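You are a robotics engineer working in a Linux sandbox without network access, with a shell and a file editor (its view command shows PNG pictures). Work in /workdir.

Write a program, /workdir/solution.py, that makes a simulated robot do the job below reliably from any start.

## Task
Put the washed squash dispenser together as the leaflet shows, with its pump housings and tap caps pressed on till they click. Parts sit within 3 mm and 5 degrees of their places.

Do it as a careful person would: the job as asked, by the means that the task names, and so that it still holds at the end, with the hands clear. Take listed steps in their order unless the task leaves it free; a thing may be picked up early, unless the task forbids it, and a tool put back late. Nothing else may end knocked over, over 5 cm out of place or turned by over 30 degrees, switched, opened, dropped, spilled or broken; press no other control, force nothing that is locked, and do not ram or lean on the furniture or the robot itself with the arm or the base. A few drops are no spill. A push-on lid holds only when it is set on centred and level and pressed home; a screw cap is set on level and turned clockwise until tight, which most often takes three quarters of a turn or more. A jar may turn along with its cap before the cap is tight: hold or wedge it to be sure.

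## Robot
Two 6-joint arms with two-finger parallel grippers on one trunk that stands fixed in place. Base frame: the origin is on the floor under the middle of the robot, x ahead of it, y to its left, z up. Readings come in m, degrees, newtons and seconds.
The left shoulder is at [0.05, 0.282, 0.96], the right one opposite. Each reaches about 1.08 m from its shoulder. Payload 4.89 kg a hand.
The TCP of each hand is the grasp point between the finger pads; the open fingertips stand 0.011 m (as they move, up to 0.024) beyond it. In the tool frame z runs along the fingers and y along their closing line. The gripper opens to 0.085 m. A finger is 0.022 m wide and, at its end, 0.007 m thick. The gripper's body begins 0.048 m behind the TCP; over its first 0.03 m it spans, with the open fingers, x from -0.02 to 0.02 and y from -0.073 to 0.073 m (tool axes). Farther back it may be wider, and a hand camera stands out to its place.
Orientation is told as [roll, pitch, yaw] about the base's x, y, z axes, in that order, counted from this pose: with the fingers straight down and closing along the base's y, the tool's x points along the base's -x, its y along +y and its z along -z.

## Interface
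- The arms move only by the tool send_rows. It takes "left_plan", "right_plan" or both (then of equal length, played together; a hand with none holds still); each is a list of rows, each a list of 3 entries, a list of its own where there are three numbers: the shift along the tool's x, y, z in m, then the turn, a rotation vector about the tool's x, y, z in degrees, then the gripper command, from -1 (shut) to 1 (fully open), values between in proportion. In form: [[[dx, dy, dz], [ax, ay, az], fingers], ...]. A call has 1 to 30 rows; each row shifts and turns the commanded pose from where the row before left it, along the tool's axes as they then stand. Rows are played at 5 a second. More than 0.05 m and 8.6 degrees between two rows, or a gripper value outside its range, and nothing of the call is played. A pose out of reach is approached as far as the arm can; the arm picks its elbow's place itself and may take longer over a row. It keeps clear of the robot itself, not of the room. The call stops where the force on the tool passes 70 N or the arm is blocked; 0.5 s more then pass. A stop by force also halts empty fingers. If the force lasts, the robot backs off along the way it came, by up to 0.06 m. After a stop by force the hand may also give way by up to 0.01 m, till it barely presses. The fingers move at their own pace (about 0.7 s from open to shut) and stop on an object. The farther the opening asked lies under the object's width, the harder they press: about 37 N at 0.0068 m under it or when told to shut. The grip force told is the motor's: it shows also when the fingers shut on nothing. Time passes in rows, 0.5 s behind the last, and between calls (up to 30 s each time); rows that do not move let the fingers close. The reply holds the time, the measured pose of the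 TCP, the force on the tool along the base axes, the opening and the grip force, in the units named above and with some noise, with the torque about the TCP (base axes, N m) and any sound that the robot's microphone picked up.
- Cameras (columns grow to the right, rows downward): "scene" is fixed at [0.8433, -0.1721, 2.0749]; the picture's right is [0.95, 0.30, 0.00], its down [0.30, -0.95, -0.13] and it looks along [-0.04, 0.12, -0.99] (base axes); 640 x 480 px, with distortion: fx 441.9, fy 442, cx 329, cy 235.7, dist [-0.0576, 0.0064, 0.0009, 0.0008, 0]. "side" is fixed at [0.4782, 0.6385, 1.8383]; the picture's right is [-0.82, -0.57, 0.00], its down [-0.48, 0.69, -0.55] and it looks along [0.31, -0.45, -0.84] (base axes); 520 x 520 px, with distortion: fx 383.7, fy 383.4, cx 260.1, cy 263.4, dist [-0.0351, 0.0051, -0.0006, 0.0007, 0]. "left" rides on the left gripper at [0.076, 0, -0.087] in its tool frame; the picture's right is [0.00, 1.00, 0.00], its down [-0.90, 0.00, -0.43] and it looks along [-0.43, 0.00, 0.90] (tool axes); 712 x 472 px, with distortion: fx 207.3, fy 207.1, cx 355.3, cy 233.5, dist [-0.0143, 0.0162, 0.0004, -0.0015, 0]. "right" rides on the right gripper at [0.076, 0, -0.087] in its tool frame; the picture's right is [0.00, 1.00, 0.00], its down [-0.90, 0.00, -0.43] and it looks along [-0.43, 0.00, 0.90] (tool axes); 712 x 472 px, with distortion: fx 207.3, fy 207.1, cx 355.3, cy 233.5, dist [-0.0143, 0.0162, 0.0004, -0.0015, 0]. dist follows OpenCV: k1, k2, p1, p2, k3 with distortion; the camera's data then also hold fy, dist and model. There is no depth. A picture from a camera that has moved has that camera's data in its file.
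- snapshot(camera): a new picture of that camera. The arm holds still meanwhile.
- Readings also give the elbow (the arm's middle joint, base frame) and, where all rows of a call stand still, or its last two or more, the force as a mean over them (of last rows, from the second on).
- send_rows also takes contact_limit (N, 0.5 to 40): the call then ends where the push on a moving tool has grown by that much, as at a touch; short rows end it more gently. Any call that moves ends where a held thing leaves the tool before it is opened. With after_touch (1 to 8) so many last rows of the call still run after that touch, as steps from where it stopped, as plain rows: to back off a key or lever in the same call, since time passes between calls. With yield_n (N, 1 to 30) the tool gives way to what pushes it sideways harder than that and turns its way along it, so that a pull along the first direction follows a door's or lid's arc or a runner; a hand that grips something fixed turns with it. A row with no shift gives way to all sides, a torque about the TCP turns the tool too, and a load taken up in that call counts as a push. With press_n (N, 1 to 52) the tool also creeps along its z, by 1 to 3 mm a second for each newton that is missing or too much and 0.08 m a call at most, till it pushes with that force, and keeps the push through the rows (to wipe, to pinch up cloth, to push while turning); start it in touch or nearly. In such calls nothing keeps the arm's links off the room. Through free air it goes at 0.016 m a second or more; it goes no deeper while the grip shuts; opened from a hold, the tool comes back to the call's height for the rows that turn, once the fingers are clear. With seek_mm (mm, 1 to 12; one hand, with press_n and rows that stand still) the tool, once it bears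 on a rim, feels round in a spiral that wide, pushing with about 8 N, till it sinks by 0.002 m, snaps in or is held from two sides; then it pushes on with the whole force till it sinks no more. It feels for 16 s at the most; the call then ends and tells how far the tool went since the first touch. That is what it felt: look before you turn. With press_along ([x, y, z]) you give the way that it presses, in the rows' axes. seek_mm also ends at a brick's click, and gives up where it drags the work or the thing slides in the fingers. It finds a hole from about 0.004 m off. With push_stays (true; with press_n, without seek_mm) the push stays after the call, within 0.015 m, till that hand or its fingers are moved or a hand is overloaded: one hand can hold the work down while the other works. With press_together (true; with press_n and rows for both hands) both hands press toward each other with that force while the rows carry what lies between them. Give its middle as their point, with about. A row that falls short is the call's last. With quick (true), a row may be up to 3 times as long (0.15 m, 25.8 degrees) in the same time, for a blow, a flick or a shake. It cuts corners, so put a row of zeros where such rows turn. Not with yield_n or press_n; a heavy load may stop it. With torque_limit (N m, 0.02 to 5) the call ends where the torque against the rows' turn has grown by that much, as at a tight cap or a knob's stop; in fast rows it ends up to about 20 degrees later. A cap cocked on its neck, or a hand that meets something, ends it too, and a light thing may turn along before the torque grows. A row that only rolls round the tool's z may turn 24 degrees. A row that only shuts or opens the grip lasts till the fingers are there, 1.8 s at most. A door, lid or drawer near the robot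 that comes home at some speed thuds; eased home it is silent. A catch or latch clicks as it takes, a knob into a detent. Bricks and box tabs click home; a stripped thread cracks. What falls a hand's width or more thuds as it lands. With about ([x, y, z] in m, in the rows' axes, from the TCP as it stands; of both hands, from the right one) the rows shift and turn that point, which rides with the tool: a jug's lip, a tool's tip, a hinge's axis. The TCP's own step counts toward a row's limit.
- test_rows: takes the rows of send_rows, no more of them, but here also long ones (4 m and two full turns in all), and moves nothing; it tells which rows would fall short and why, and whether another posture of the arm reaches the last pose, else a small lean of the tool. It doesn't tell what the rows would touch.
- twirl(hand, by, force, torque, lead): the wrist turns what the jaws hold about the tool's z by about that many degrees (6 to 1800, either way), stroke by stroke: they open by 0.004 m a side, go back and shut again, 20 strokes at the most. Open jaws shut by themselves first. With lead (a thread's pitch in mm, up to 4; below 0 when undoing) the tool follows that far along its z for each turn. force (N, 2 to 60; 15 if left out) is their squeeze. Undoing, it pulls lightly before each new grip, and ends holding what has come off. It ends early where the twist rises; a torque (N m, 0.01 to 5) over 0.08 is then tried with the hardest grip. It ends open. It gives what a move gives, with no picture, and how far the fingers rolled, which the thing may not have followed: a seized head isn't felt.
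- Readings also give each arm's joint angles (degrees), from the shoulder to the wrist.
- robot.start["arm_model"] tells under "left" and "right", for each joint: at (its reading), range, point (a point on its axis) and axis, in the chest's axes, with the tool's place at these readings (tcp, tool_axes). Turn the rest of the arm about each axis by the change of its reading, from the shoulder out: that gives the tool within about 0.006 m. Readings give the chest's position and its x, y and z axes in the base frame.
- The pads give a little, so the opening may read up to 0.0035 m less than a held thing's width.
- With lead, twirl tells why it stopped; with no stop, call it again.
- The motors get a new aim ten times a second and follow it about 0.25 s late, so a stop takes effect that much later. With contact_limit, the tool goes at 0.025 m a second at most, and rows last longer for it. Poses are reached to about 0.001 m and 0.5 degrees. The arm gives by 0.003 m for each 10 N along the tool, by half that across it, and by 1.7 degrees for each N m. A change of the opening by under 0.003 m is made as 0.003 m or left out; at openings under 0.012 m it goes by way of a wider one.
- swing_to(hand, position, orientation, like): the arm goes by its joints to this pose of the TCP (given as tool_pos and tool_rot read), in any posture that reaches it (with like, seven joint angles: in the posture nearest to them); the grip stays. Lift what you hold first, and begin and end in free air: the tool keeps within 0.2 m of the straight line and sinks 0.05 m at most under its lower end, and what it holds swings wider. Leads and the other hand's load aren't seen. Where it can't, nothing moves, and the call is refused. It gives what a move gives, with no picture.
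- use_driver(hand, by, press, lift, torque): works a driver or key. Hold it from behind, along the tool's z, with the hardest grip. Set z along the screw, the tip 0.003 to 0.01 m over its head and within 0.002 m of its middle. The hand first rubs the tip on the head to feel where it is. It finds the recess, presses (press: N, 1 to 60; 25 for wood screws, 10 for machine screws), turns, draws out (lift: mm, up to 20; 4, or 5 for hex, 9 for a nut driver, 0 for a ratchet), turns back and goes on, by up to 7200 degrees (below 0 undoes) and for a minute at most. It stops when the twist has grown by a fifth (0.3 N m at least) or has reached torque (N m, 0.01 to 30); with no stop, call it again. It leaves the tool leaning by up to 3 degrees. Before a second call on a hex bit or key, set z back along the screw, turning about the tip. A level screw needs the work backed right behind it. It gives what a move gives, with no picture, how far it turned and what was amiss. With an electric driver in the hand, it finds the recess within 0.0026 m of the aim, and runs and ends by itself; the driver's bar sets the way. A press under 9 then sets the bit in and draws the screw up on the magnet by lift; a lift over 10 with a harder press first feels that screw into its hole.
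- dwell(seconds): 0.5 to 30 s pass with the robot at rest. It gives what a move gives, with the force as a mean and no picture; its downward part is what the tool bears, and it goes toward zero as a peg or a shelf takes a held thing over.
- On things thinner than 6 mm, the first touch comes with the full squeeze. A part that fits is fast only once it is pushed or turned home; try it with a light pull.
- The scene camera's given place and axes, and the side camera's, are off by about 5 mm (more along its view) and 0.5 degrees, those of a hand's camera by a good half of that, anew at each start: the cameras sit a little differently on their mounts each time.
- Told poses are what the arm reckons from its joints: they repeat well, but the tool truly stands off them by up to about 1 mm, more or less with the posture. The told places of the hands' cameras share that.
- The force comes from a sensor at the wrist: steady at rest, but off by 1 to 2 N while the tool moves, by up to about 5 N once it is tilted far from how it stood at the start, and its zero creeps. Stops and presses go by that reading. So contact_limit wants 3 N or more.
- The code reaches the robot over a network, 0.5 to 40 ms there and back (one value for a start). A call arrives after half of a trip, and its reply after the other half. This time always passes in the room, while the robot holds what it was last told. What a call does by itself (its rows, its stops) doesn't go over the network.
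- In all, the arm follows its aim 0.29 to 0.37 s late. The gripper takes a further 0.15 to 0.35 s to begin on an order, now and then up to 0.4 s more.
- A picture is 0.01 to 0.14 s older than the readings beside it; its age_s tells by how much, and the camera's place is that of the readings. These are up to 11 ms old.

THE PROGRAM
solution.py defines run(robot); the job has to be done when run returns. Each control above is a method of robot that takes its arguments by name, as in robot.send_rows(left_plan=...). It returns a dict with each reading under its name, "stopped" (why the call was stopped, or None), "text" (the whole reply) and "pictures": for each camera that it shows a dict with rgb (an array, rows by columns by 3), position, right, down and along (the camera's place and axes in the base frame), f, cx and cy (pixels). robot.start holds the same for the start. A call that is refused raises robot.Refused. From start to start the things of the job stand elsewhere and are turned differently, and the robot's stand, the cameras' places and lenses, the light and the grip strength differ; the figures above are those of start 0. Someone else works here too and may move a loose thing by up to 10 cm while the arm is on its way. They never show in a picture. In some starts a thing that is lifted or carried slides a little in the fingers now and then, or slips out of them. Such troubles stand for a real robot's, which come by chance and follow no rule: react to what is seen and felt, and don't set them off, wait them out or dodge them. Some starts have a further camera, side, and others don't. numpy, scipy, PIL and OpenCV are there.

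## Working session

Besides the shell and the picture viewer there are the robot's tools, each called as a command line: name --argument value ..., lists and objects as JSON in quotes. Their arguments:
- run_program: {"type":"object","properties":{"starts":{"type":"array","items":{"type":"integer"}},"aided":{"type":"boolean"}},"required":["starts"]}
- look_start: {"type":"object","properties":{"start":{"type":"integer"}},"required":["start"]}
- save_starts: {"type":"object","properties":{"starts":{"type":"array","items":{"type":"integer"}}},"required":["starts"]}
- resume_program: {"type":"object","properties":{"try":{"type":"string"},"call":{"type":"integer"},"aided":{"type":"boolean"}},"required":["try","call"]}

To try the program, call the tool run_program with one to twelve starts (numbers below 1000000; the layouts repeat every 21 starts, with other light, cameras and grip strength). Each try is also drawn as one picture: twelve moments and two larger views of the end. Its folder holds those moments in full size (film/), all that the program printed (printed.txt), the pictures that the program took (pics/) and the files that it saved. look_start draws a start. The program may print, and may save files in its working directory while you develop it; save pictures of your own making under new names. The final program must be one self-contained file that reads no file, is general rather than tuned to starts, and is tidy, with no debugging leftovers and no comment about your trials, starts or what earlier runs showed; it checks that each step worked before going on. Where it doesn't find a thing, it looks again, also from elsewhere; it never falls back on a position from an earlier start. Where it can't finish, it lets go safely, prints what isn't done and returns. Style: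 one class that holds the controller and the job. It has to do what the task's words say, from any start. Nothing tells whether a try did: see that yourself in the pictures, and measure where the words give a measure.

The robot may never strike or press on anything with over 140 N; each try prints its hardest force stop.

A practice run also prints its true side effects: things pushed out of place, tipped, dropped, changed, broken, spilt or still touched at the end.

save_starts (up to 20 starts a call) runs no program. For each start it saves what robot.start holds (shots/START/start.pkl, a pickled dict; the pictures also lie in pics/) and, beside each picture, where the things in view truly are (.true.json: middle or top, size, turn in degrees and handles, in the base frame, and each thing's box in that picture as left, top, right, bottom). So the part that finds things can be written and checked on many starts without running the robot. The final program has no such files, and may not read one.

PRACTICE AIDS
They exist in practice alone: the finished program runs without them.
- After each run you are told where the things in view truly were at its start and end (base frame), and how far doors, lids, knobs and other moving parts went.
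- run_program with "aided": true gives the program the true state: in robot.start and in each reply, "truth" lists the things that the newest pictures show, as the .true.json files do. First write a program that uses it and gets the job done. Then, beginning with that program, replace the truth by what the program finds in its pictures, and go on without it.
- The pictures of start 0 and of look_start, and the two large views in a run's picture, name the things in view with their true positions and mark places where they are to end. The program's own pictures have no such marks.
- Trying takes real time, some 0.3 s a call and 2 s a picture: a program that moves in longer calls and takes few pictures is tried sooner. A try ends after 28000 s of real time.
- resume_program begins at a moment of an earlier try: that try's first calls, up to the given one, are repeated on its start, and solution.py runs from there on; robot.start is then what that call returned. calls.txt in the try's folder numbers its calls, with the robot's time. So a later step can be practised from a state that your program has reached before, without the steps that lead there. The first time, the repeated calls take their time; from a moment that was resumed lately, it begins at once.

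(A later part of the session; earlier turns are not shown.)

```bash
cd /workdir && sed -n 1,380p src/f_job.py
```

```text
# ---------------------------------------------------------------- the job

WORK_AREA = Record(pose=frame([-0.06, 0, 0]), half=(0.255, 0.67))
SURVEY = [(-0.3, 0.44), (-0.02, 0.4), (-0.1, 0.1), (-0.3, 0.16), (-0.3, -0.16), (-0.1, -0.1), (-0.02, -0.4), (-0.3, -0.44)]
SURVEY_SHIFTS = [(0, 0), (-0.05, -0.09), (0.04, 0.08)]
LEAST_SCORES = (0.25, 0.2, 0.12)
CLOSE_UPS = [(-0.04, 0.05), (-0.1, 0), (-0.04, -0.05)]
SPARE_SPOTS = np.array([[upright([x, y, 0], yaw) for yaw in range(0, 360, 30)]
                        for x in (-0.22, -0.15, -0.08, -0.01) for y in np.arange(-0.56, 0.57, 0.07)])
DETOUR = 4.0
CELL = 0.04
TABLE_FRONT = -0.33
TOUCH = 4
TRIES = 12
# A sample of how far a seat may lie from where it was seen: along x, along y and, at the part's end, by a turn.
LIKELY_ERRORS = np.random.default_rng(0).normal(size=(2000, 3)) * np.resize([0.7, 0.7, 0.7, 1.5], 2000)[:, None] * MM


class Assembler:
    """Controls the two arms, one at a time, and does the job."""

    def __init__(self, robot):
        self.robot = robot
        self.reply = robot.start
        self.mounts = {hand: camera_mount(robot.start["pictures"][hand]) for hand in SIDE}
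        self.hand = "left"
        self.aim = self.tool()
        self.fingers = OPEN
        self.base = None
        self.parts = []
        self.load = None
        self.clicked = False
        self.surveys = 0
        self.grasp_tried = frame()
        self.grasps_failed = []

    # ------------------------------------------------------------ readings

    def tool(self, hand=None):
        hand = hand or self.hand
        return frame(self.reply[hand + "_tool_pos"], turn("xyz", self.reply[hand + "_tool_rot"]) @ FINGERS_DOWN)

    def gap(self, hand=None):
        return self.reply[(hand or self.hand) + "_finger_gap"]

    def force(self):
        return np.array(self.reply[self.hand + "_wrist_force"])

    def load_pose(self):
        return self.tool() @ self.load.held

    def tool_for(self, poses):
        """Where the tool is when the load is at these poses."""
        return poses @ inverse(self.load.held)

    def height_over(self, pose):
        """How far the load, or else the empty hand, is over the pose."""
        return ((self.load_pose() if self.load else self.tool()) - pose)[2, 3]

    def look(self, camera=None):
        """A new view, by default from the working hand, without what the gripper hides."""
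        camera = camera or self.hand
        picture = self.robot.snapshot(camera=camera)["pictures"][camera]
        if camera not in SIDE:
            return make_view(picture, frame(picture["position"], np.transpose([picture[key] for key in ("right", "down", "along")])))
        view = make_view(picture, self.tool(camera) @ self.mounts[camera])
        for block in hand_blocks(self.gap(camera)):
            cover(view, apply(self.tool(camera), block), 1)
        return view

    # ------------------------------------------------------------ moving

    def play(self, poses, **options):
        """Send tool poses as rows. False where a touch ended them."""
        while poses:
            rows = []
            for pose in poses[:30]:
                step = inverse(self.aim) @ pose
                rows.append([step[:3, 3].tolist(), spin_of(step[:3, :3]).tolist(), 2 * self.fingers / OPEN - 1])
                self.aim = pose
            self.reply = self.robot.send_rows(**{self.hand + "_plan": rows}, **options)
            self.clicked |= "snap" in self.reply["text"]
            stop, played = self.reply["stopped"], len(rows)
            if stop:
                self.aim = self.tool()
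                played = apart(np.array(poses[:30]), self.aim).argmin()
            if self.load and self.gap() < self.load.grasp.width - min(0.005, self.load.grasp.width / 2):
                lost, self.load = self.load.part, None
                raise RuntimeError(f"the {lost.kind.name} {'slipped out of' if stop else 'is not between'} the fingers")
            if stop and "left the tool" not in stop:
                if "contact_limit" not in options:
                    raise RuntimeError(f"the arm was stopped: {stop}")
                return False
            poses = poses[played:]
        return True

    def move(self, pose, step=0.03, still=0, **options):
        """Go on a straight line."""
        start = self.aim
        shift, twist = pose[:3, 3] - start[:3, 3], spin_of(pose[:3, :3] @ start[:3, :3].T)
        count = int(max(np.linalg.norm(shift) / step, np.linalg.norm(twist) / 8)) + 1
        line = [frame(start[:3, 3] + shift * part, spin(twist * part) @ start[:3, :3]) for part in np.arange(1, count + 1) / count]
        return self.play(line + [pose] * still, **options)

    def rise(self, height, step=0.015):
        """Go straight up, or as far up as the arm reaches."""
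        self.aim = self.tool()
        line = shifted(np.array([self.aim] * 8), np.linspace(0, height, 8)[:, None] * UP)
        spans = np.hypot(*posture_for(self.hand, line)[:, 1:3].T)
        self.move(line[spans <= max(STRETCH - 0.002, spans[0])][-1], step, still=2)

    def lower(self, depth, limit=TOUCH, step=0.002):
        """Go straight down till something is touched. True where nothing was."""
        return self.move(shifted(self.aim, -depth * UP), step, contact_limit=limit)

    def swing(self, pose):
        """Go by the joints on a route that is clear of everything known."""
        path = self.route(posture_for(self.hand, self.tool()), posture_for(self.hand, pose))
        self.aim = self.tool()
        self.play([*arm_at(self.hand, path)[0], pose, pose])

    def hover(self, pose, tries=4):
        """Come down to the pose from a little above till the hand stands exactly there."""
        for done in range(tries):
            self.play([shifted(pose, 0.005 * UP), pose, pose, pose])
            tool, gain = self.tool(), 1 / (done + 1)
            miss = pose[:3, 3] - tool[:3, 3]
            self.aim = frame(pose[:3, 3] - gain * miss, spin(gain * spin_of(tool[:3, :3] @ pose[:3, :3].T)) @ pose[:3, :3])
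            if np.hypot(*miss[:2]) < 0.3 * MM:
                break
        self.aim = frame(tool[:3, 3], self.aim[:3, :3])

    def press(self, free, force, done, way=-UP):
        """Push harder step by step, and only along the way, till it is done or the force is reached.

        free: the force on the hand when it touches nothing."""
        for _ in range(60):
            push = self.force() - free
            if done() or push[2] > force:
                break
            step = (way * (push[2] + 3) + push) * [0.22, 0.22, 0.6]
            self.move(shifted(self.aim, np.clip(step, -2.5, 2.5) * MM), still=2)
        return done()

    def ease_off(self, lift=0.0):
        """End a push."""
        self.move(frame(self.tool()[:3, 3] + lift * UP, self.aim[:3, :3]), still=1)

    def grip(self, gap):
        self.fingers = min(gap, OPEN)
        self.play([self.aim])

    def park(self):
        self.swing(frame([0.42, 0.3 * SIDE[self.hand], 1.02], FINGERS_DOWN))

    def use(self, hand):
        """Rest the working arm where it is the other's turn."""
        if hand != self.hand:
            self.park()
            self.hand = hand
            self.aim = self.tool()
            self.fingers = min(self.gap(), OPEN)

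    # ------------------------------------------------------------ keeping clear

    def clearances(self, hand, postures, gap, target=None):
        """For each posture how far arm, hand and load stay from each solid. The fingers may touch the target."""
        poses, corners = arm_at(hand, postures)
        fingers = finger_balls(gap)
        balls = np.vstack([fingers, body_balls(gap)])
        if self.load:
            balls = np.vstack([balls, np.pad(apply(self.load.held, self.load.part.kind.skin), ((0, 0), (0, 1)))])
        forearm = np.linspace(corners[:, 0], corners[:, 1], 7, axis=1)
        wrist = np.linspace(corners[:, 1], corners[:, 2], 3, axis=1)
        centres = np.concatenate([apply(poses, balls[:, :3]), forearm, wrist, corners[:, 3:]], 1)
        radii = np.pad(balls[:, 3], (0, 11), constant_values=0.062)
        things = [(np.eye(4), [TRUNK, RESTING_ARM[hand]], 0, 0)]
        if self.base:
            things.append((self.table(), ROOM + BASE.solids, 0, 0))
        things += [(part.pose, part.kind.solids, len(fingers) * (part is target), 0.003 * (not part.seat and part is not target))
                   for part in self.parts if not (self.load and part is self.load.part)]
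        room = []
        for pose, solids, first, doubt in things:
            local = apply(inverse(pose), centres[:, first:])
            room += [(distance(solid, local) - radii[first:]).min(1) - doubt for solid in solids]
        return np.stack(room, 1)

    def costs(self, hand, poses, gap, height=0.0, target=None):
        """How awkward each tool pose is when it is reached from that height; endless where it can't be."""
        flat = poses.reshape(-1, 4, 4)
        postures = posture_for(hand, flat)
        cost = strain(postures) + strain(posture_for(hand, shifted(flat, height * UP))) / 2
        reached = np.isfinite(cost)
        if reached.any():
            room = self.clearances(hand, postures[reached], gap, target)
            cost[reached] += np.where(room.min(1) < MM, np.inf, 2 * (np.clip(1 - room / 0.02, 0, 1) ** 2).sum(1))
        return cost.reshape(poses.shape[:-2])

    def effort(self, hand, poses):
        """A small cost for the way that the arm has to go to these poses."""
        change = np.abs(posture_for(hand, poses) - posture_for(hand, self.tool(hand)))
        return 0.2 * (hand != self.hand) + np.sqrt(change @ [0.001, 0.1, 0.1, 0.001, 0.001, 0.001])

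    def route(self, start, end):
        """The postures from start to end that arch no higher than it takes to keep clear."""
        gap = max(self.fingers, self.gap())
        at_ends = self.clearances(self.hand, np.array([start, end]), gap).min(0)
        for margin, vias in product((0.012, 0.005, 0) if self.load else (0.03, 0.012, 0.005, 0), routes(start, end)):
            path = through(self.hand, [start, *vias, end], 0.025 if self.load else 0.04)
            between = np.vstack([path, (path[1:] + path[:-1]) / 2])
            if (self.clearances(self.hand, between, gap) > np.minimum(margin, at_ends - 0.004)).all():
                return path
        raise RuntimeError("there is no clear way for the arm")

    def harm(self, tools):
        """How bad it would be if the load fell from the hand at these poses: the worse, the higher it is
        and the nearer to other things or to the table's edge."""
        points = apply(tools @ self.load.held, self.load.part.kind.skin)
        drop, landing = points[..., 2].min(1) - TABLE, points * [1, 1, 0] + (TABLE + 0.008) * UP
        harm = 1 + (drop / 0.07) ** 2 + 4 * np.exp((TABLE_FRONT - apply(inverse(self.table()), landing)[..., 0].min(1)) / 0.05)
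        for other in [self.base, *self.parts]:
            if other is not self.load.part and not other.seat:
                local = apply(inverse(other.pose), landing)
                room = np.min([distance(solid, local).min(1) for solid in other.kind.solids], 0)
                harm += (1 + 35 * other.kind.skin[:, 2].max()) * np.clip(1 - room / (0.02 + drop / 4), 0, 1)
        return harm

    def low_route(self, start, end):
        """Tool poses that take the load from start to end without tipping it about, low and over the bare table
        as far as that goes; none where there is no such way. The nodes count cells from the start and steps of the turn."""
        def tools(nodes):
            poses, share = shifted(np.array([start] * len(nodes)), CELL * nodes[:, :3] @ axes.T), nodes[:, 3:] / steps
            poses[:, :3, :3] = turn("z", yaw * share) @ start[:3, :3] @ spin(tip * share)
            return poses

        def hindrance(nodes, margin):
            postures = posture_for(self.hand, tools(nodes))
            cost = strain(postures, 0.5)
            reached = np.isfinite(cost)
            room = self.clearances(self.hand, postures[reached], self.load.grasp.width) - np.minimum(0, at_ends - 0.004 - margin)
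            cost[reached] += np.where(room.min(1) < margin, np.inf, 3 * np.clip(1 - room / 0.04, 0, 1).max(1) ** 2)
            return cost

        axes, (yaw, tip) = self.table()[:3, :3], swivel(self.hand, start, end)
        angle = abs(yaw) + np.linalg.norm(tip)
        steps = max(1, round(angle / 30))
        goal = (end - start)[:3, 3] @ axes / CELL
        first, last = np.floor(np.minimum(goal, 0) - [0, 3, 0]), np.ceil(np.maximum(goal, [0, 0, 3]) + [1, 3, 1])
        first[0] = min(first[0], round((TABLE_FRONT + 0.06 - (inverse(self.table()) @ start)[0, 3]) / CELL))
        lattice = product(*map(np.arange, first * [1, 1, 0], last + 1), range(steps + 1))
        nodes = np.array([(0, 0, 0, 0), (*goal, steps), *filter(any, lattice)], float)
        at_ends = self.clearances(self.hand, posture_for(self.hand, tools(nodes[:2])), self.load.grasp.width).min(0)
        cost = np.r_[0, 0, hindrance(nodes[2:], 0.015)]
        nodes = nodes[np.isfinite(cost)]
        cost = cost[np.isfinite(cost)] + self.harm(tools(nodes))
        rolls, per_row = posture_for(self.hand, tools(nodes))[:, 5], np.array([CELL / 0.025] * 3 + [angle / steps / 8])
        pairs = cKDTree(nodes).query_pairs(1.8, output_type="ndarray")
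        weights = cost[pairs].sum(1) * (np.linalg.norm(np.diff(nodes[pairs], axis=1)[:, 0] * per_row, axis=1) + 0.01)
        weights[np.ptp(rolls[pairs], axis=1) > 90] = np.inf
        while chain := cheapest_chain(pairs, weights, len(nodes)):
            legs = list(zip(chain, chain[1:]))
            blocked = [leg for leg in legs if np.isinf(hindrance(np.linspace(*nodes[list(leg)], 7)[1:-1], 0.012)).any()]
            if not blocked:
                rows = np.r_[0, np.cumsum(np.linalg.norm(np.diff(nodes[chain], axis=0) * per_row, axis=1))]
                along = np.linspace(0, rows[-1], int(rows[-1]) + 2)[1:]
                return list(tools(np.transpose([np.interp(along, rows, column) for column in nodes[chain].T])))
            for leg in blocked:
                weights[(pairs == sorted(leg)).all(1)] = np.inf
        return []

    def vantage(self, pose, back=0.0, aside=0.0):
        """A clear pose near this one to look from: moved back from where the fingers point, aside and, if need be, up."""
        ahead = pose[:3, 2] * [1, 1, 0]
        shift = aside * pose[:3, 1] - back * ahead / (np.linalg.norm(ahead) + 1e-9)
        shifts = [share * shift + height * UP for share in (1, 0.6, 0.3, 0) for height in (0, 0.02, 0.045)]
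        poses = shifted(np.array([pose] * len(shifts)), np.array(shifts))
        postures = posture_for(self.hand, poses)
        good = np.isfinite(strain(postures, 0.2)) & (self.clearances(self.hand, postures, max(self.fingers, self.gap())).min(1) > 0.008)
        return poses[good.argmax()] if good.any() else pose

    # ------------------------------------------------------------ finding things

    def table(self):
        """The base's frame at the table's own height."""
        return shifted(self.base.pose, (TABLE - self.base.pose[2, 3]) * UP)

    def work_area(self):
        return Record(pose=self.table() @ WORK_AREA.pose, half=WORK_AREA.half)

    def find_base(self):
        """Find the base in the scene camera's picture, else in those of the resting hands."""
        area = Record(pose=frame([0.85, 0, TABLE]), half=(0.45, 0.9))
        for cameras in (["scene"], SIDE):
            views = [self.look(camera) for camera in cameras]
            for view in views:
                tell_colours(view, area)
            found = find(BASE, views, area)[0]
            if found.score > 0.25:
                self.base = Record(kind=BASE, pose=found.pose, seat=None)
                return
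        raise RuntimeError("the dispenser's base is not to be seen")

    def view_over(self, place, lowest):
        """A picture of the table from above a place in the base's frame; None where no hand gets there."""
        point = apply(self.base.pose, [*place, lowest])
        choices = list(product((0, 0.07, 0.14), range(0, 360, 15), (26, 40)))
        poses = np.array([frame(point + height * UP, leaning(heading, lean)) for height, heading, lean in choices])
        liking = np.array([5 * height - np.cos(np.radians(heading - yaw_of(self.base.pose))) for height, heading, _ in choices])
        costs = {hand: self.costs(hand, shifted(poses, -0.03 * UP), OPEN, 0.03) + liking + self.effort(hand, poses) for hand in SIDE}
        hand = min(SIDE, key=lambda hand: costs[hand].min())
        if np.isinf(costs[hand].min()):
            return None
        self.use(hand)
        self.fingers = OPEN
        self.swing(poses[costs[hand].argmin()])
        return self.look()

    def views_over(self, places, lowest):
        return [view for place in places if (view := self.view_over(place, lowest))]

    def survey(self, upset=None):
        """Look the table over and note where the base and the loose parts are; again from elsewhere while one is missing.

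        upset: the sort of which one may have fallen over. At last that is supposed of every sort."""
        views = []
        for least in LEAST_SCORES:
            self.parts = [part for part in self.parts if part.seat]
            shift = SURVEY_SHIFTS[self.surveys % len(SURVEY_SHIFTS)]
            self.surveys += 1
            views += self.views_over(np.add(SURVEY[::SIDE[self.hand]], shift), 0.28)
            self.measure_base(views)
            self.take_stock(views, least, SEARCH_ORDER if least == LEAST_SCORES[-1] else [upset])
            if not any(self.missing(sort) for sort in SEARCH_ORDER):
                return

    def missing(self, sort):
        return (LEAFLET_ORDER.count(sort) or 1) - sum(part.kind is sort for part in self.parts)

    def measure_base(self, views):
        guesses = [shifted(self.base.pose, [x, y, 0]) for x, y in ((0, 0), *product((-0.012, 0.012), repeat=2))]
        fits = [fit(self.guide(BASE), views, guess, [20, 20, 0.1, 0.01, 0.01, 4], (14, 9, 6, 4, 2.5, 1.5)) for guess in guesses]
        change = max(fits, key=lambda found: found.score).pose @ inverse(self.base.pose)
        for part in [self.base, *self.parts]:
            part.pose = change @ part.pose

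    def take_stock(self, views, least, upset):
        """Note the loose parts that score at least so much, the plainest first; each hides its place from further searches."""
        views = [Record(**{**vars(view), "free": view.free.copy()}) for view in views]
        for view in views:
            tell_colours(view, self.work_area())
        for part in [self.base, Record(kind=LEAFLET, pose=self.base.pose), *self.parts]:
            self.hide(part, views)
        for bar in (least + 0.15, least):
            for sort in filter(self.missing, SEARCH_ORDER):
                for found in find(sort, views, self.work_area(), self.missing(sort), sort in upset):
                    if found.score > bar:
                        self.parts.append(Record(kind=sort, pose=found.pose, seat=None))
                        self.hide(self.parts[-1], views)

    @staticmethod
    def hide(part, views):
        for view, solid in product(views, part.kind.solids):
            cover(view, apply(part.pose, skin(solid, 1)), 1)

    # ------------------------------------------------------------ planning

    def free_seats(self, sort):
        parents = [part for part in [self.base, *self.parts] if part.kind.name == sort.parent and (part is self.base or part.seat)]
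        taken = [part.seat for part in self.parts if part.kind is sort and part.seat]
        return [Record(parent=parent, place=place) for parent, place in product(parents, sort.seats)
                if not any(seat.parent is parent and seat.place is place for seat in taken)]

    def free_spots(self, part, rest=frame()):
        """Poses on the table for setting a part down meanwhile, and whether there is room at each."""
        points = apply(SPARE_SPOTS @ rest, part.kind.skin)
        room = (points[..., 0] > -0.3) & (np.abs(points[..., 1]) < 0.65)
        for other in [self.base, *self.parts]:
            local = apply(inverse(other.pose) @ self.table(), points)
```

```bash
cd /workdir && sed -n 381,740p src/f_job.py
```

```text
            for solid in other.kind.solids if other is not part else ():
                room &= distance(solid, local) > 0.025
        return self.table() @ SPARE_SPOTS @ rest, room.all(-1)

    def grasp_costs(self, grasps, poses, height, target=None, lift=0.0):
        """Costs and wrist rolls by hand, grasp and pose of the part. lift: how far over the poses it may be let go."""
        tools = shifted(poses, lift * UP) @ np.array([grasp.tool for grasp in grasps])[:, None]
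        openings = np.array([grasp.opening for grasp in grasps])
        costs = np.zeros((2, *tools.shape[:2]))
        for (index, hand), opening in product(enumerate(SIDE), set(openings)):
            costs[index, openings == opening] = self.costs(hand, tools[openings == opening], opening, height, target)
        costs += np.array([grasp.cost for grasp in grasps])[:, None]
        rolls = np.array([posture_for(hand, tools)[..., 5] for hand in SIDE])
        return Record(grasps=grasps, poses=poses, tools=tools, costs=costs, rolls=rolls)

    def ways_to_take(self, part):
        shape = part.kind.fallen if lies(part.pose) else part.kind.standing
        starts = self.grasp_costs(shape.grasps, part.pose @ shape.turns, 0.05, part)
        starts.costs += [self.effort(hand, starts.tools) + shape.turn_costs for hand in SIDE]
        for failed in self.grasps_failed:
            starts.costs += (apart(starts.tools, failed) < 0.02) & (angle_between(starts.tools, failed) < 15)
        return starts

    @staticmethod
    def cheapest(part, starts, ends, extra, seat=None):
        """The cheapest way to take a part from one of its starting poses to one of the ends."""
        roll = np.abs(starts.rolls[..., None] - ends.rolls[:, :, None])
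        total = starts.costs[..., None] + (ends.costs + extra)[:, :, None] + 0.003 * roll
        total[roll > (190 if part.kind.heavy else 360)] = np.inf
        if np.isinf(total.min(initial=np.inf)):
            return Record(cost=np.inf)
        hand, grasp, start, end = np.unravel_index(total.argmin(), total.shape)
        return Record(cost=total.min(), part=part, hand=list(SIDE)[hand], grasp=starts.grasps[grasp],
                      start=starts.poses[start], end=ends.poses[end], seat=seat)

    def by_way_of_the_table(self, part, starts, seats):
        """The first leg for a part that has to be stood on the table and gripped anew to get to a seat."""
        spots, free = self.free_spots(part)
        ends = self.grasp_costs(part.kind.grasps, spots[free], 0.06, part)
        alike = min(len(part.kind.turns), spots.shape[1])
        last_leg = np.min([seat.costs.min(-1, keepdims=True) for seat in seats], 0)
        for _ in range(2):
            onward = np.full(free.shape, np.inf)
            onward[free] = (ends.costs + last_leg).min((0, 1)) + DETOUR
            onward = np.tile(onward.reshape(len(spots), alike, -1).min(1), alike)[free]
            last_leg = np.minimum(last_leg, (ends.costs + onward).min(-1, keepdims=True, initial=np.inf))
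        if lies(part.pose):
            return self.stand_up(part, starts, self.grasp_costs(starts.grasps, spots[free], 0.06, part, 0.0035), onward)
        return self.cheapest(part, starts, ends, onward)

    def stand_up(self, part, starts, ends, onward):
        """The first leg for a part on its side: to stand it up, or else to lay it where that can be done."""
        way = self.cheapest(part, starts, ends, onward)
        if way.cost > 4 * DETOUR:
            spots, free = self.free_spots(part, part.kind.fallen.rest)
            laid = self.grasp_costs(starts.grasps, spots[free], 0.06, part)
            onward = (laid.costs + (ends.costs + onward).min(-1, keepdims=True, initial=np.inf)).min((0, 1)) + 2 * DETOUR
            way = min(way, self.cheapest(part, starts, laid, onward), key=lambda way: way.cost)
        return way

    def plan(self, sort):
        """Which part of this sort to take next, with which hand and grasp, and where to."""
        loose = [(part, self.ways_to_take(part)) for part in self.parts if part.kind is sort and not part.seat]
        if self.missing(sort):
            raise RuntimeError(f"a {sort.name} is not to be seen")
        seats = self.free_seats(sort)
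        ends = [self.grasp_costs(sort.grasps, seat.parent.pose @ seat.place @ sort.turns, sort.above, lift=0.004) for seat in seats]
        ways = [self.cheapest(part, start, end, 4 * apart(part.pose, end.poses[0]) ** 2, seat)
                for part, start in loose if not lies(part.pose) for seat, end in zip(seats, ends)]
        if all(way.cost > 3 * DETOUR for way in ways):
            ways += [self.by_way_of_the_table(part, start, ends) for part, start in loose]
        best = min(ways, key=lambda way: way.cost)
        if np.isinf(best.cost):
            raise RuntimeError(f"no hand gets the {sort.name} to its place")
        return best

    # ------------------------------------------------------------ taking a part

    def approach(self, sort):
        """Go over the next part and see that it is where it was. Gives the plan for it."""
        seen = None
        for _ in range(4):
            way = self.plan(sort)
            self.grasp_tried = way.start @ way.grasp.tool
            if way.part is seen and (way.hand == self.hand or lies(way.start)):
                break
            if lies(way.start):
                middle = (inverse(self.base.pose) @ way.start @ inverse(sort.fallen.rest))[:2, 3]
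                views = self.views_over(middle + CLOSE_UPS, 0.1)
            else:
                self.use(way.hand)
                self.fingers = way.grasp.opening
                self.swing(self.vantage(shifted(self.grasp_tried, 0.055 * UP), back=0.035))
                views = [self.look()]
            seen = way.part
            found = fit_loose(sort, views, seen.pose, 3, reaches=(8, 5, 3, 2, 1.5))
            if found.score < 0.55 or apart(found.pose, seen.pose) > 0.01:
                raise RuntimeError(f"the {sort.name} isn't where it was")
            seen.pose, way.start = found.pose, found.pose @ inverse(seen.pose) @ way.start
        return way

    def take(self, way):
        """Grip the part and carry it to over where it is to go."""
        tool, sort = way.start @ way.grasp.tool, way.part.kind
        self.use(way.hand)
        self.fingers = way.grasp.opening
        self.swing(shifted(tool, 0.04 * UP))
        self.aim = self.tool()
        if not self.move(tool, 0.005, contact_limit=TOUCH + 1) and apart(self.tool(), tool) > 0.003:
            raise RuntimeError(f"something is in the way to the {sort.name}")
        held = inverse(self.tool()) @ way.start
        held[1, 3] -= (held @ way.grasp.pivot)[1, 3]
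        self.load = Record(part=way.part, grasp=way.grasp, held=held, origin=way.start)
        route = self.low_route(shifted(self.tool(), 0.05 * UP), self.tool_for(shifted(way.end, sort.above * UP)))
        self.grip(0)
        if abs(self.gap() - way.grasp.width) > 0.0025:
            self.load = None
            raise RuntimeError(f"the fingers missed the {sort.name}")
        self.rise(0.05)
        self.measure_load(self.look())
        self.play(route)

    def measure_load(self, view):
        """Note how the part sits between the fingers. Where it doesn't show there, see whether it has slid and tipped."""
        def fitted(slide=0, tip=0):
            guess = shifted(self.load_pose(), -slide * MM * UP) @ pivot @ frame(rotation=turn("y", tip)) @ inverse(pivot)
            return fit(sort.held_edges, [view], guess, spread, pivot=pivot)

        sort, pivot = self.load.part.kind, self.load.grasp.pivot
        spread = [2, 2 if sort is SEAL else 0.15, 0.5, 0.5, 1, 1 if sort.period else 0.01]
        found = fitted()
        if found.score < 0.7 and sort.plain:
            slid = max((fitted(*change) for change in product((2, 4, 6, 8, 10), (0, -5, 5))), key=lambda found: found.score)
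            found = slid if slid.score > found.score + 0.25 else found
        if found.score > 0.7:
            self.load.held = inverse(self.tool()) @ found.pose

    def let_go(self):
        """Ease off, open the fingers a little and draw the hand up."""
        grasp, self.load = self.load.grasp, None
        self.ease_off()
        self.grip(grasp.width + 0.009)
        self.rise(0.055)

    def set_down(self, pose):
        part = self.load.part
        self.swing(self.tool_for(shifted(pose, 0.03 * UP)))
        self.aim = self.tool()
        self.lower(0.04, step=0.003)
        if self.height_over(pose) > 0.009:
            raise RuntimeError(f"the {part.kind.name} can't be set down there")
        part.pose = pose
        self.let_go()

    def put_aside(self):
        """Set the load down where there is room, or else where it came from."""
        spots, free = self.free_spots(self.load.part)
        poses = np.concatenate([[self.load.origin], spots[free]])
        tools = self.tool_for(shifted(poses, 0.004 * UP))
        costs = self.costs(self.hand, tools, self.load.grasp.opening, 0.05) + self.effort(self.hand, tools)
        costs[0] = 3 * DETOUR
        self.set_down(poses[costs.argmin()])

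    # ------------------------------------------------------------ fitting a part

    def guide(self, sort):
        """The edges that show where a part of this sort belongs."""
        housings = [round(part.seat.place[1, 3] / MM) for part in self.parts if part.kind is HOUSING and part.seat]
        return sort.guide or (lambda eye: base_edges(eye, housings))

    def line_up(self, seat, place):
        """Carry the part over its seat and measure both there. Gives the part's pose when it is seated."""
        sort, views = self.load.part.kind, []
        for aside in (sort.aside, -sort.aside):
            self.swing(self.vantage(self.tool_for(shifted(seat.parent.pose @ place, sort.above * UP)), 0.045, aside))
            views.append(self.look())
            self.measure_load(views[-1])
            if sort is not BOWL:
                self.hide(Record(kind=sort, pose=self.load_pose()), views[-1:])
        turn_spread = 1 if sort.guide in (None, rim_edges) else 0.01
        found = fit(self.guide(sort), views, seat.parent.pose, [2, 2, 0.7, 0.01, 0.01, turn_spread], (6, 4, 2.5, 1.5))
        if found.score > 0.3:
            seat.parent.pose = found.pose
        self.swing(self.tool_for(shifted(seat.parent.pose @ place, sort.above * UP)))
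        return seat.parent.pose @ place

    def feel_in(self, goal, hops=12):
        """Lower the part; where it lands on the rim, lift it and try where the opening is likeliest.
        Gives the force on the free hand once the part has gone in, else None."""
        def goes_in(shifts):
            return np.exp(-0.5 * (np.linalg.norm(shifts[..., None, :] - errors, axis=-1) / sort.play) ** 4)

        sort = self.load.part.kind
        errors = LIKELY_ERRORS * [1, 1, sort.period == 180]
        belief, shift, height = np.ones(len(errors)), np.zeros(3), sort.rim + 0.009
        self.aim = self.tool()
        if not self.move(self.tool_for(shifted(goal, (height + 0.005) * UP)), 0.005, contact_limit=TOUCH):
            return None
        for hop in range(hops):
            self.hover(self.tool_for(goal @ upright([*shift[:2], height], np.degrees(shift[2] / sort.size))), 2 if hop else 4)
            free = self.force()
            self.lower(height + 0.003)
            if self.press(free, sort.probe, lambda: self.clicked or self.height_over(goal) < max(sort.rim / 2, sort.rim - 0.0027)):
                return free
            landed = inverse(goal) @ self.load_pose()
            if landed[2, 3] > sort.rim + 0.002:
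                self.load.held = inverse(self.tool()) @ shifted(self.load_pose(), (sort.rim - landed[2, 3]) * UP)
            belief *= (1 - 0.7 * goes_in(shift)) * (1 - 0.7 * goes_in(np.r_[landed[:2, 3], shift[2]]))
            shift, height = errors[(goes_in(errors[:500]) @ belief).argmax()], sort.rim + 0.003
            self.ease_off(0.004)
        return None

    def press_home(self, goal, free):
        """Push the held part down till it is there or has clicked. True where it is home."""
        sort, back = self.load.part.kind, self.base.pose[:3, 0]
        depth = -4.5 * MM if sort.clicks else 1.2 * MM
        self.press(free, sort.force, lambda: self.height_over(goal) < depth or sort.clicks and self.clicked, sort.slant * back - UP)
        return self.clicked if sort.clicks else self.height_over(goal) < (6.5 if sort.rim > 0.012 else 2.5) * MM

    def fit_in(self, way):
        """Put the load on its seat. From when it hangs over the seat, that is where it is looked for if it slips."""
        part, seat, sort = way.part, way.seat, way.part.kind
        place = upright(seat.place[:3, 3], yaw_of(inverse(seat.parent.pose) @ way.end))
        self.clicked = part.felt_home = part.tight = False
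        for _ in range(2):
            goal = self.line_up(seat, place)
            part.pose, part.seat = shifted(goal, -sort.sink * UP), seat
            part.seen_from = self.tool_for(shifted(goal, 0.055 * UP))
            free = self.feel_in(goal)
            if free is not None:
                part.felt_home = self.press_home(goal, free) and not sort.sink
                if part.felt_home or sort.shoulders:
                    part.tight = not part.felt_home or not sort.clicks and (self.force() - free)[2] > 8
                    return self.let_go()
            self.ease_off()
            self.rise(sort.above - self.height_over(goal))
            part.seat = None
        raise RuntimeError(f"the {sort.name} doesn't go in")

    def push_down(self, part):
        """With a fingertip on either side of its middle, push a part that fits tightly down to its seat."""
        sort = part.kind
        gap, top = np.array(sort.shoulders) * MM
        choices = list(product(range(0, 360, 10), LEANS))
        poses = np.array([pinch(apply(part.pose, top * UP), heading, lean, gap) for heading, lean in choices])
        costs = self.costs(self.hand, poses, gap + 0.009, 0.05, part) + self.effort(self.hand, poses)
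        if np.isinf(costs.min()):
            raise RuntimeError(f"the fingers don't get to the {sort.name}")
        goal = poses[(costs + [LEANS[lean] for _, lean in choices]).argmin()]
        ahead = goal[:3, 2] * [1, 1, 0] / np.hypot(*goal[:2, 2])
        self.fingers = gap
        self.swing(shifted(goal, 0.045 * UP))
        for shift in (0.004, 0.009, -0.003):
            self.fingers = gap
            self.hover(shifted(goal, 0.031 * UP + shift * ahead), 2)
            free = self.force()
            self.lower(0.036, 6)
            self.press(free, 46, lambda: self.clicked if sort.clicks else
                       self.height_over(goal) < 0.5 * MM and (self.force() - free)[2] > 28)
            part.felt_home = self.clicked if sort.clicks else self.height_over(goal) < 1.5 * MM
            self.ease_off()
            self.grip(gap + 0.004)
            self.rise(0.034 - self.height_over(goal))
            if part.felt_home:
                break

    def sits(self, part):
        """Look from two sides whether the part is on its seat and no higher."""
        def high(found):
            return (found.pose - part.pose)[2, 3] > 0.0045

        sort, views = part.kind, []
        for aside in (0.035, -0.035):
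            self.swing(self.vantage(part.seen_from, 0.035, aside))
            views.append(self.look())
        spread = [2, 2, 3, 1.5, 1.5, 1 if sort.period else 0.01]
        best = max((fit(sort.seated_edges, views, shifted(part.pose, height * UP), spread) for height in (0, 0.007, 0.014)),
                   key=lambda found: found.score - 0.12 * high(found))
        return best.score > 0.3 and not high(best)

    def settle(self, part):
        """See that a part on its seat is home, and push it there where it isn't. False where it has come off."""
        for push in (part.tight, True):
            if push and part.kind.shoulders:
                self.push_down(part)
            if self.sits(part) and (part.felt_home or not part.kind.clicks):
                return True
        seat, part.seat = part.seat, None
        self.survey(part.kind)
        if part.felt_home and self.missing(part.kind):
            print(f"the {part.kind.name} was felt to go home and lies nowhere else")
            part.seat = seat
            self.parts.append(part)
        return part.seat is not None

    # ------------------------------------------------------------ the whole job

    def recover(self):
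        """After a mishap: get the hand empty and clear."""
        self.ease_off()
        if self.load:
            self.load.part.seat = None
            self.rise(0.03)
            self.put_aside()
        else:
            self.grip(max(self.fingers, self.gap() + 0.01))
            self.rise(0.08)

    def install(self, sort):
        """Bring one part of this sort to its seat, over again after each mishap."""
        in_order, way = not self.missing(sort), None
        for _ in range(TRIES):
            try:
                if not in_order:
                    self.recover()
                    self.survey(sort)
                    in_order = True
                if not (way and way.part.seat):
                    way = self.approach(sort)
                    self.take(way)
                    if not way.seat:
                        self.set_down(way.end)
                        continue
                    self.fit_in(way)
                self.use(way.hand)
                if self.settle(way.part):
                    return
            except RuntimeError as mishap:
                print(f"trying again: {mishap}")
                self.grasps_failed.append(self.grasp_tried)
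                in_order = False
        raise RuntimeError(f"the {sort.name} couldn't be fitted")

    def left_to_do(self):
        return LEAFLET_ORDER[sum(part.seat is not None for part in self.parts):]

    def assemble(self):
        for sort in self.left_to_do():
            self.install(sort)

    def run(self):
        try:
            self.use("right")
            self.park()
            self.find_base()
            self.survey()
            self.assemble()
        except (RuntimeError, self.robot.Refused) as trouble:
            print(f"stopped: {trouble}; not done: {', '.join(sort.name for sort in self.left_to_do())}")
            with suppress(RuntimeError, self.robot.Refused):
                self.recover()
        with suppress(RuntimeError, self.robot.Refused):
            self.park()


def run(robot):
    Assembler(robot).run()
```

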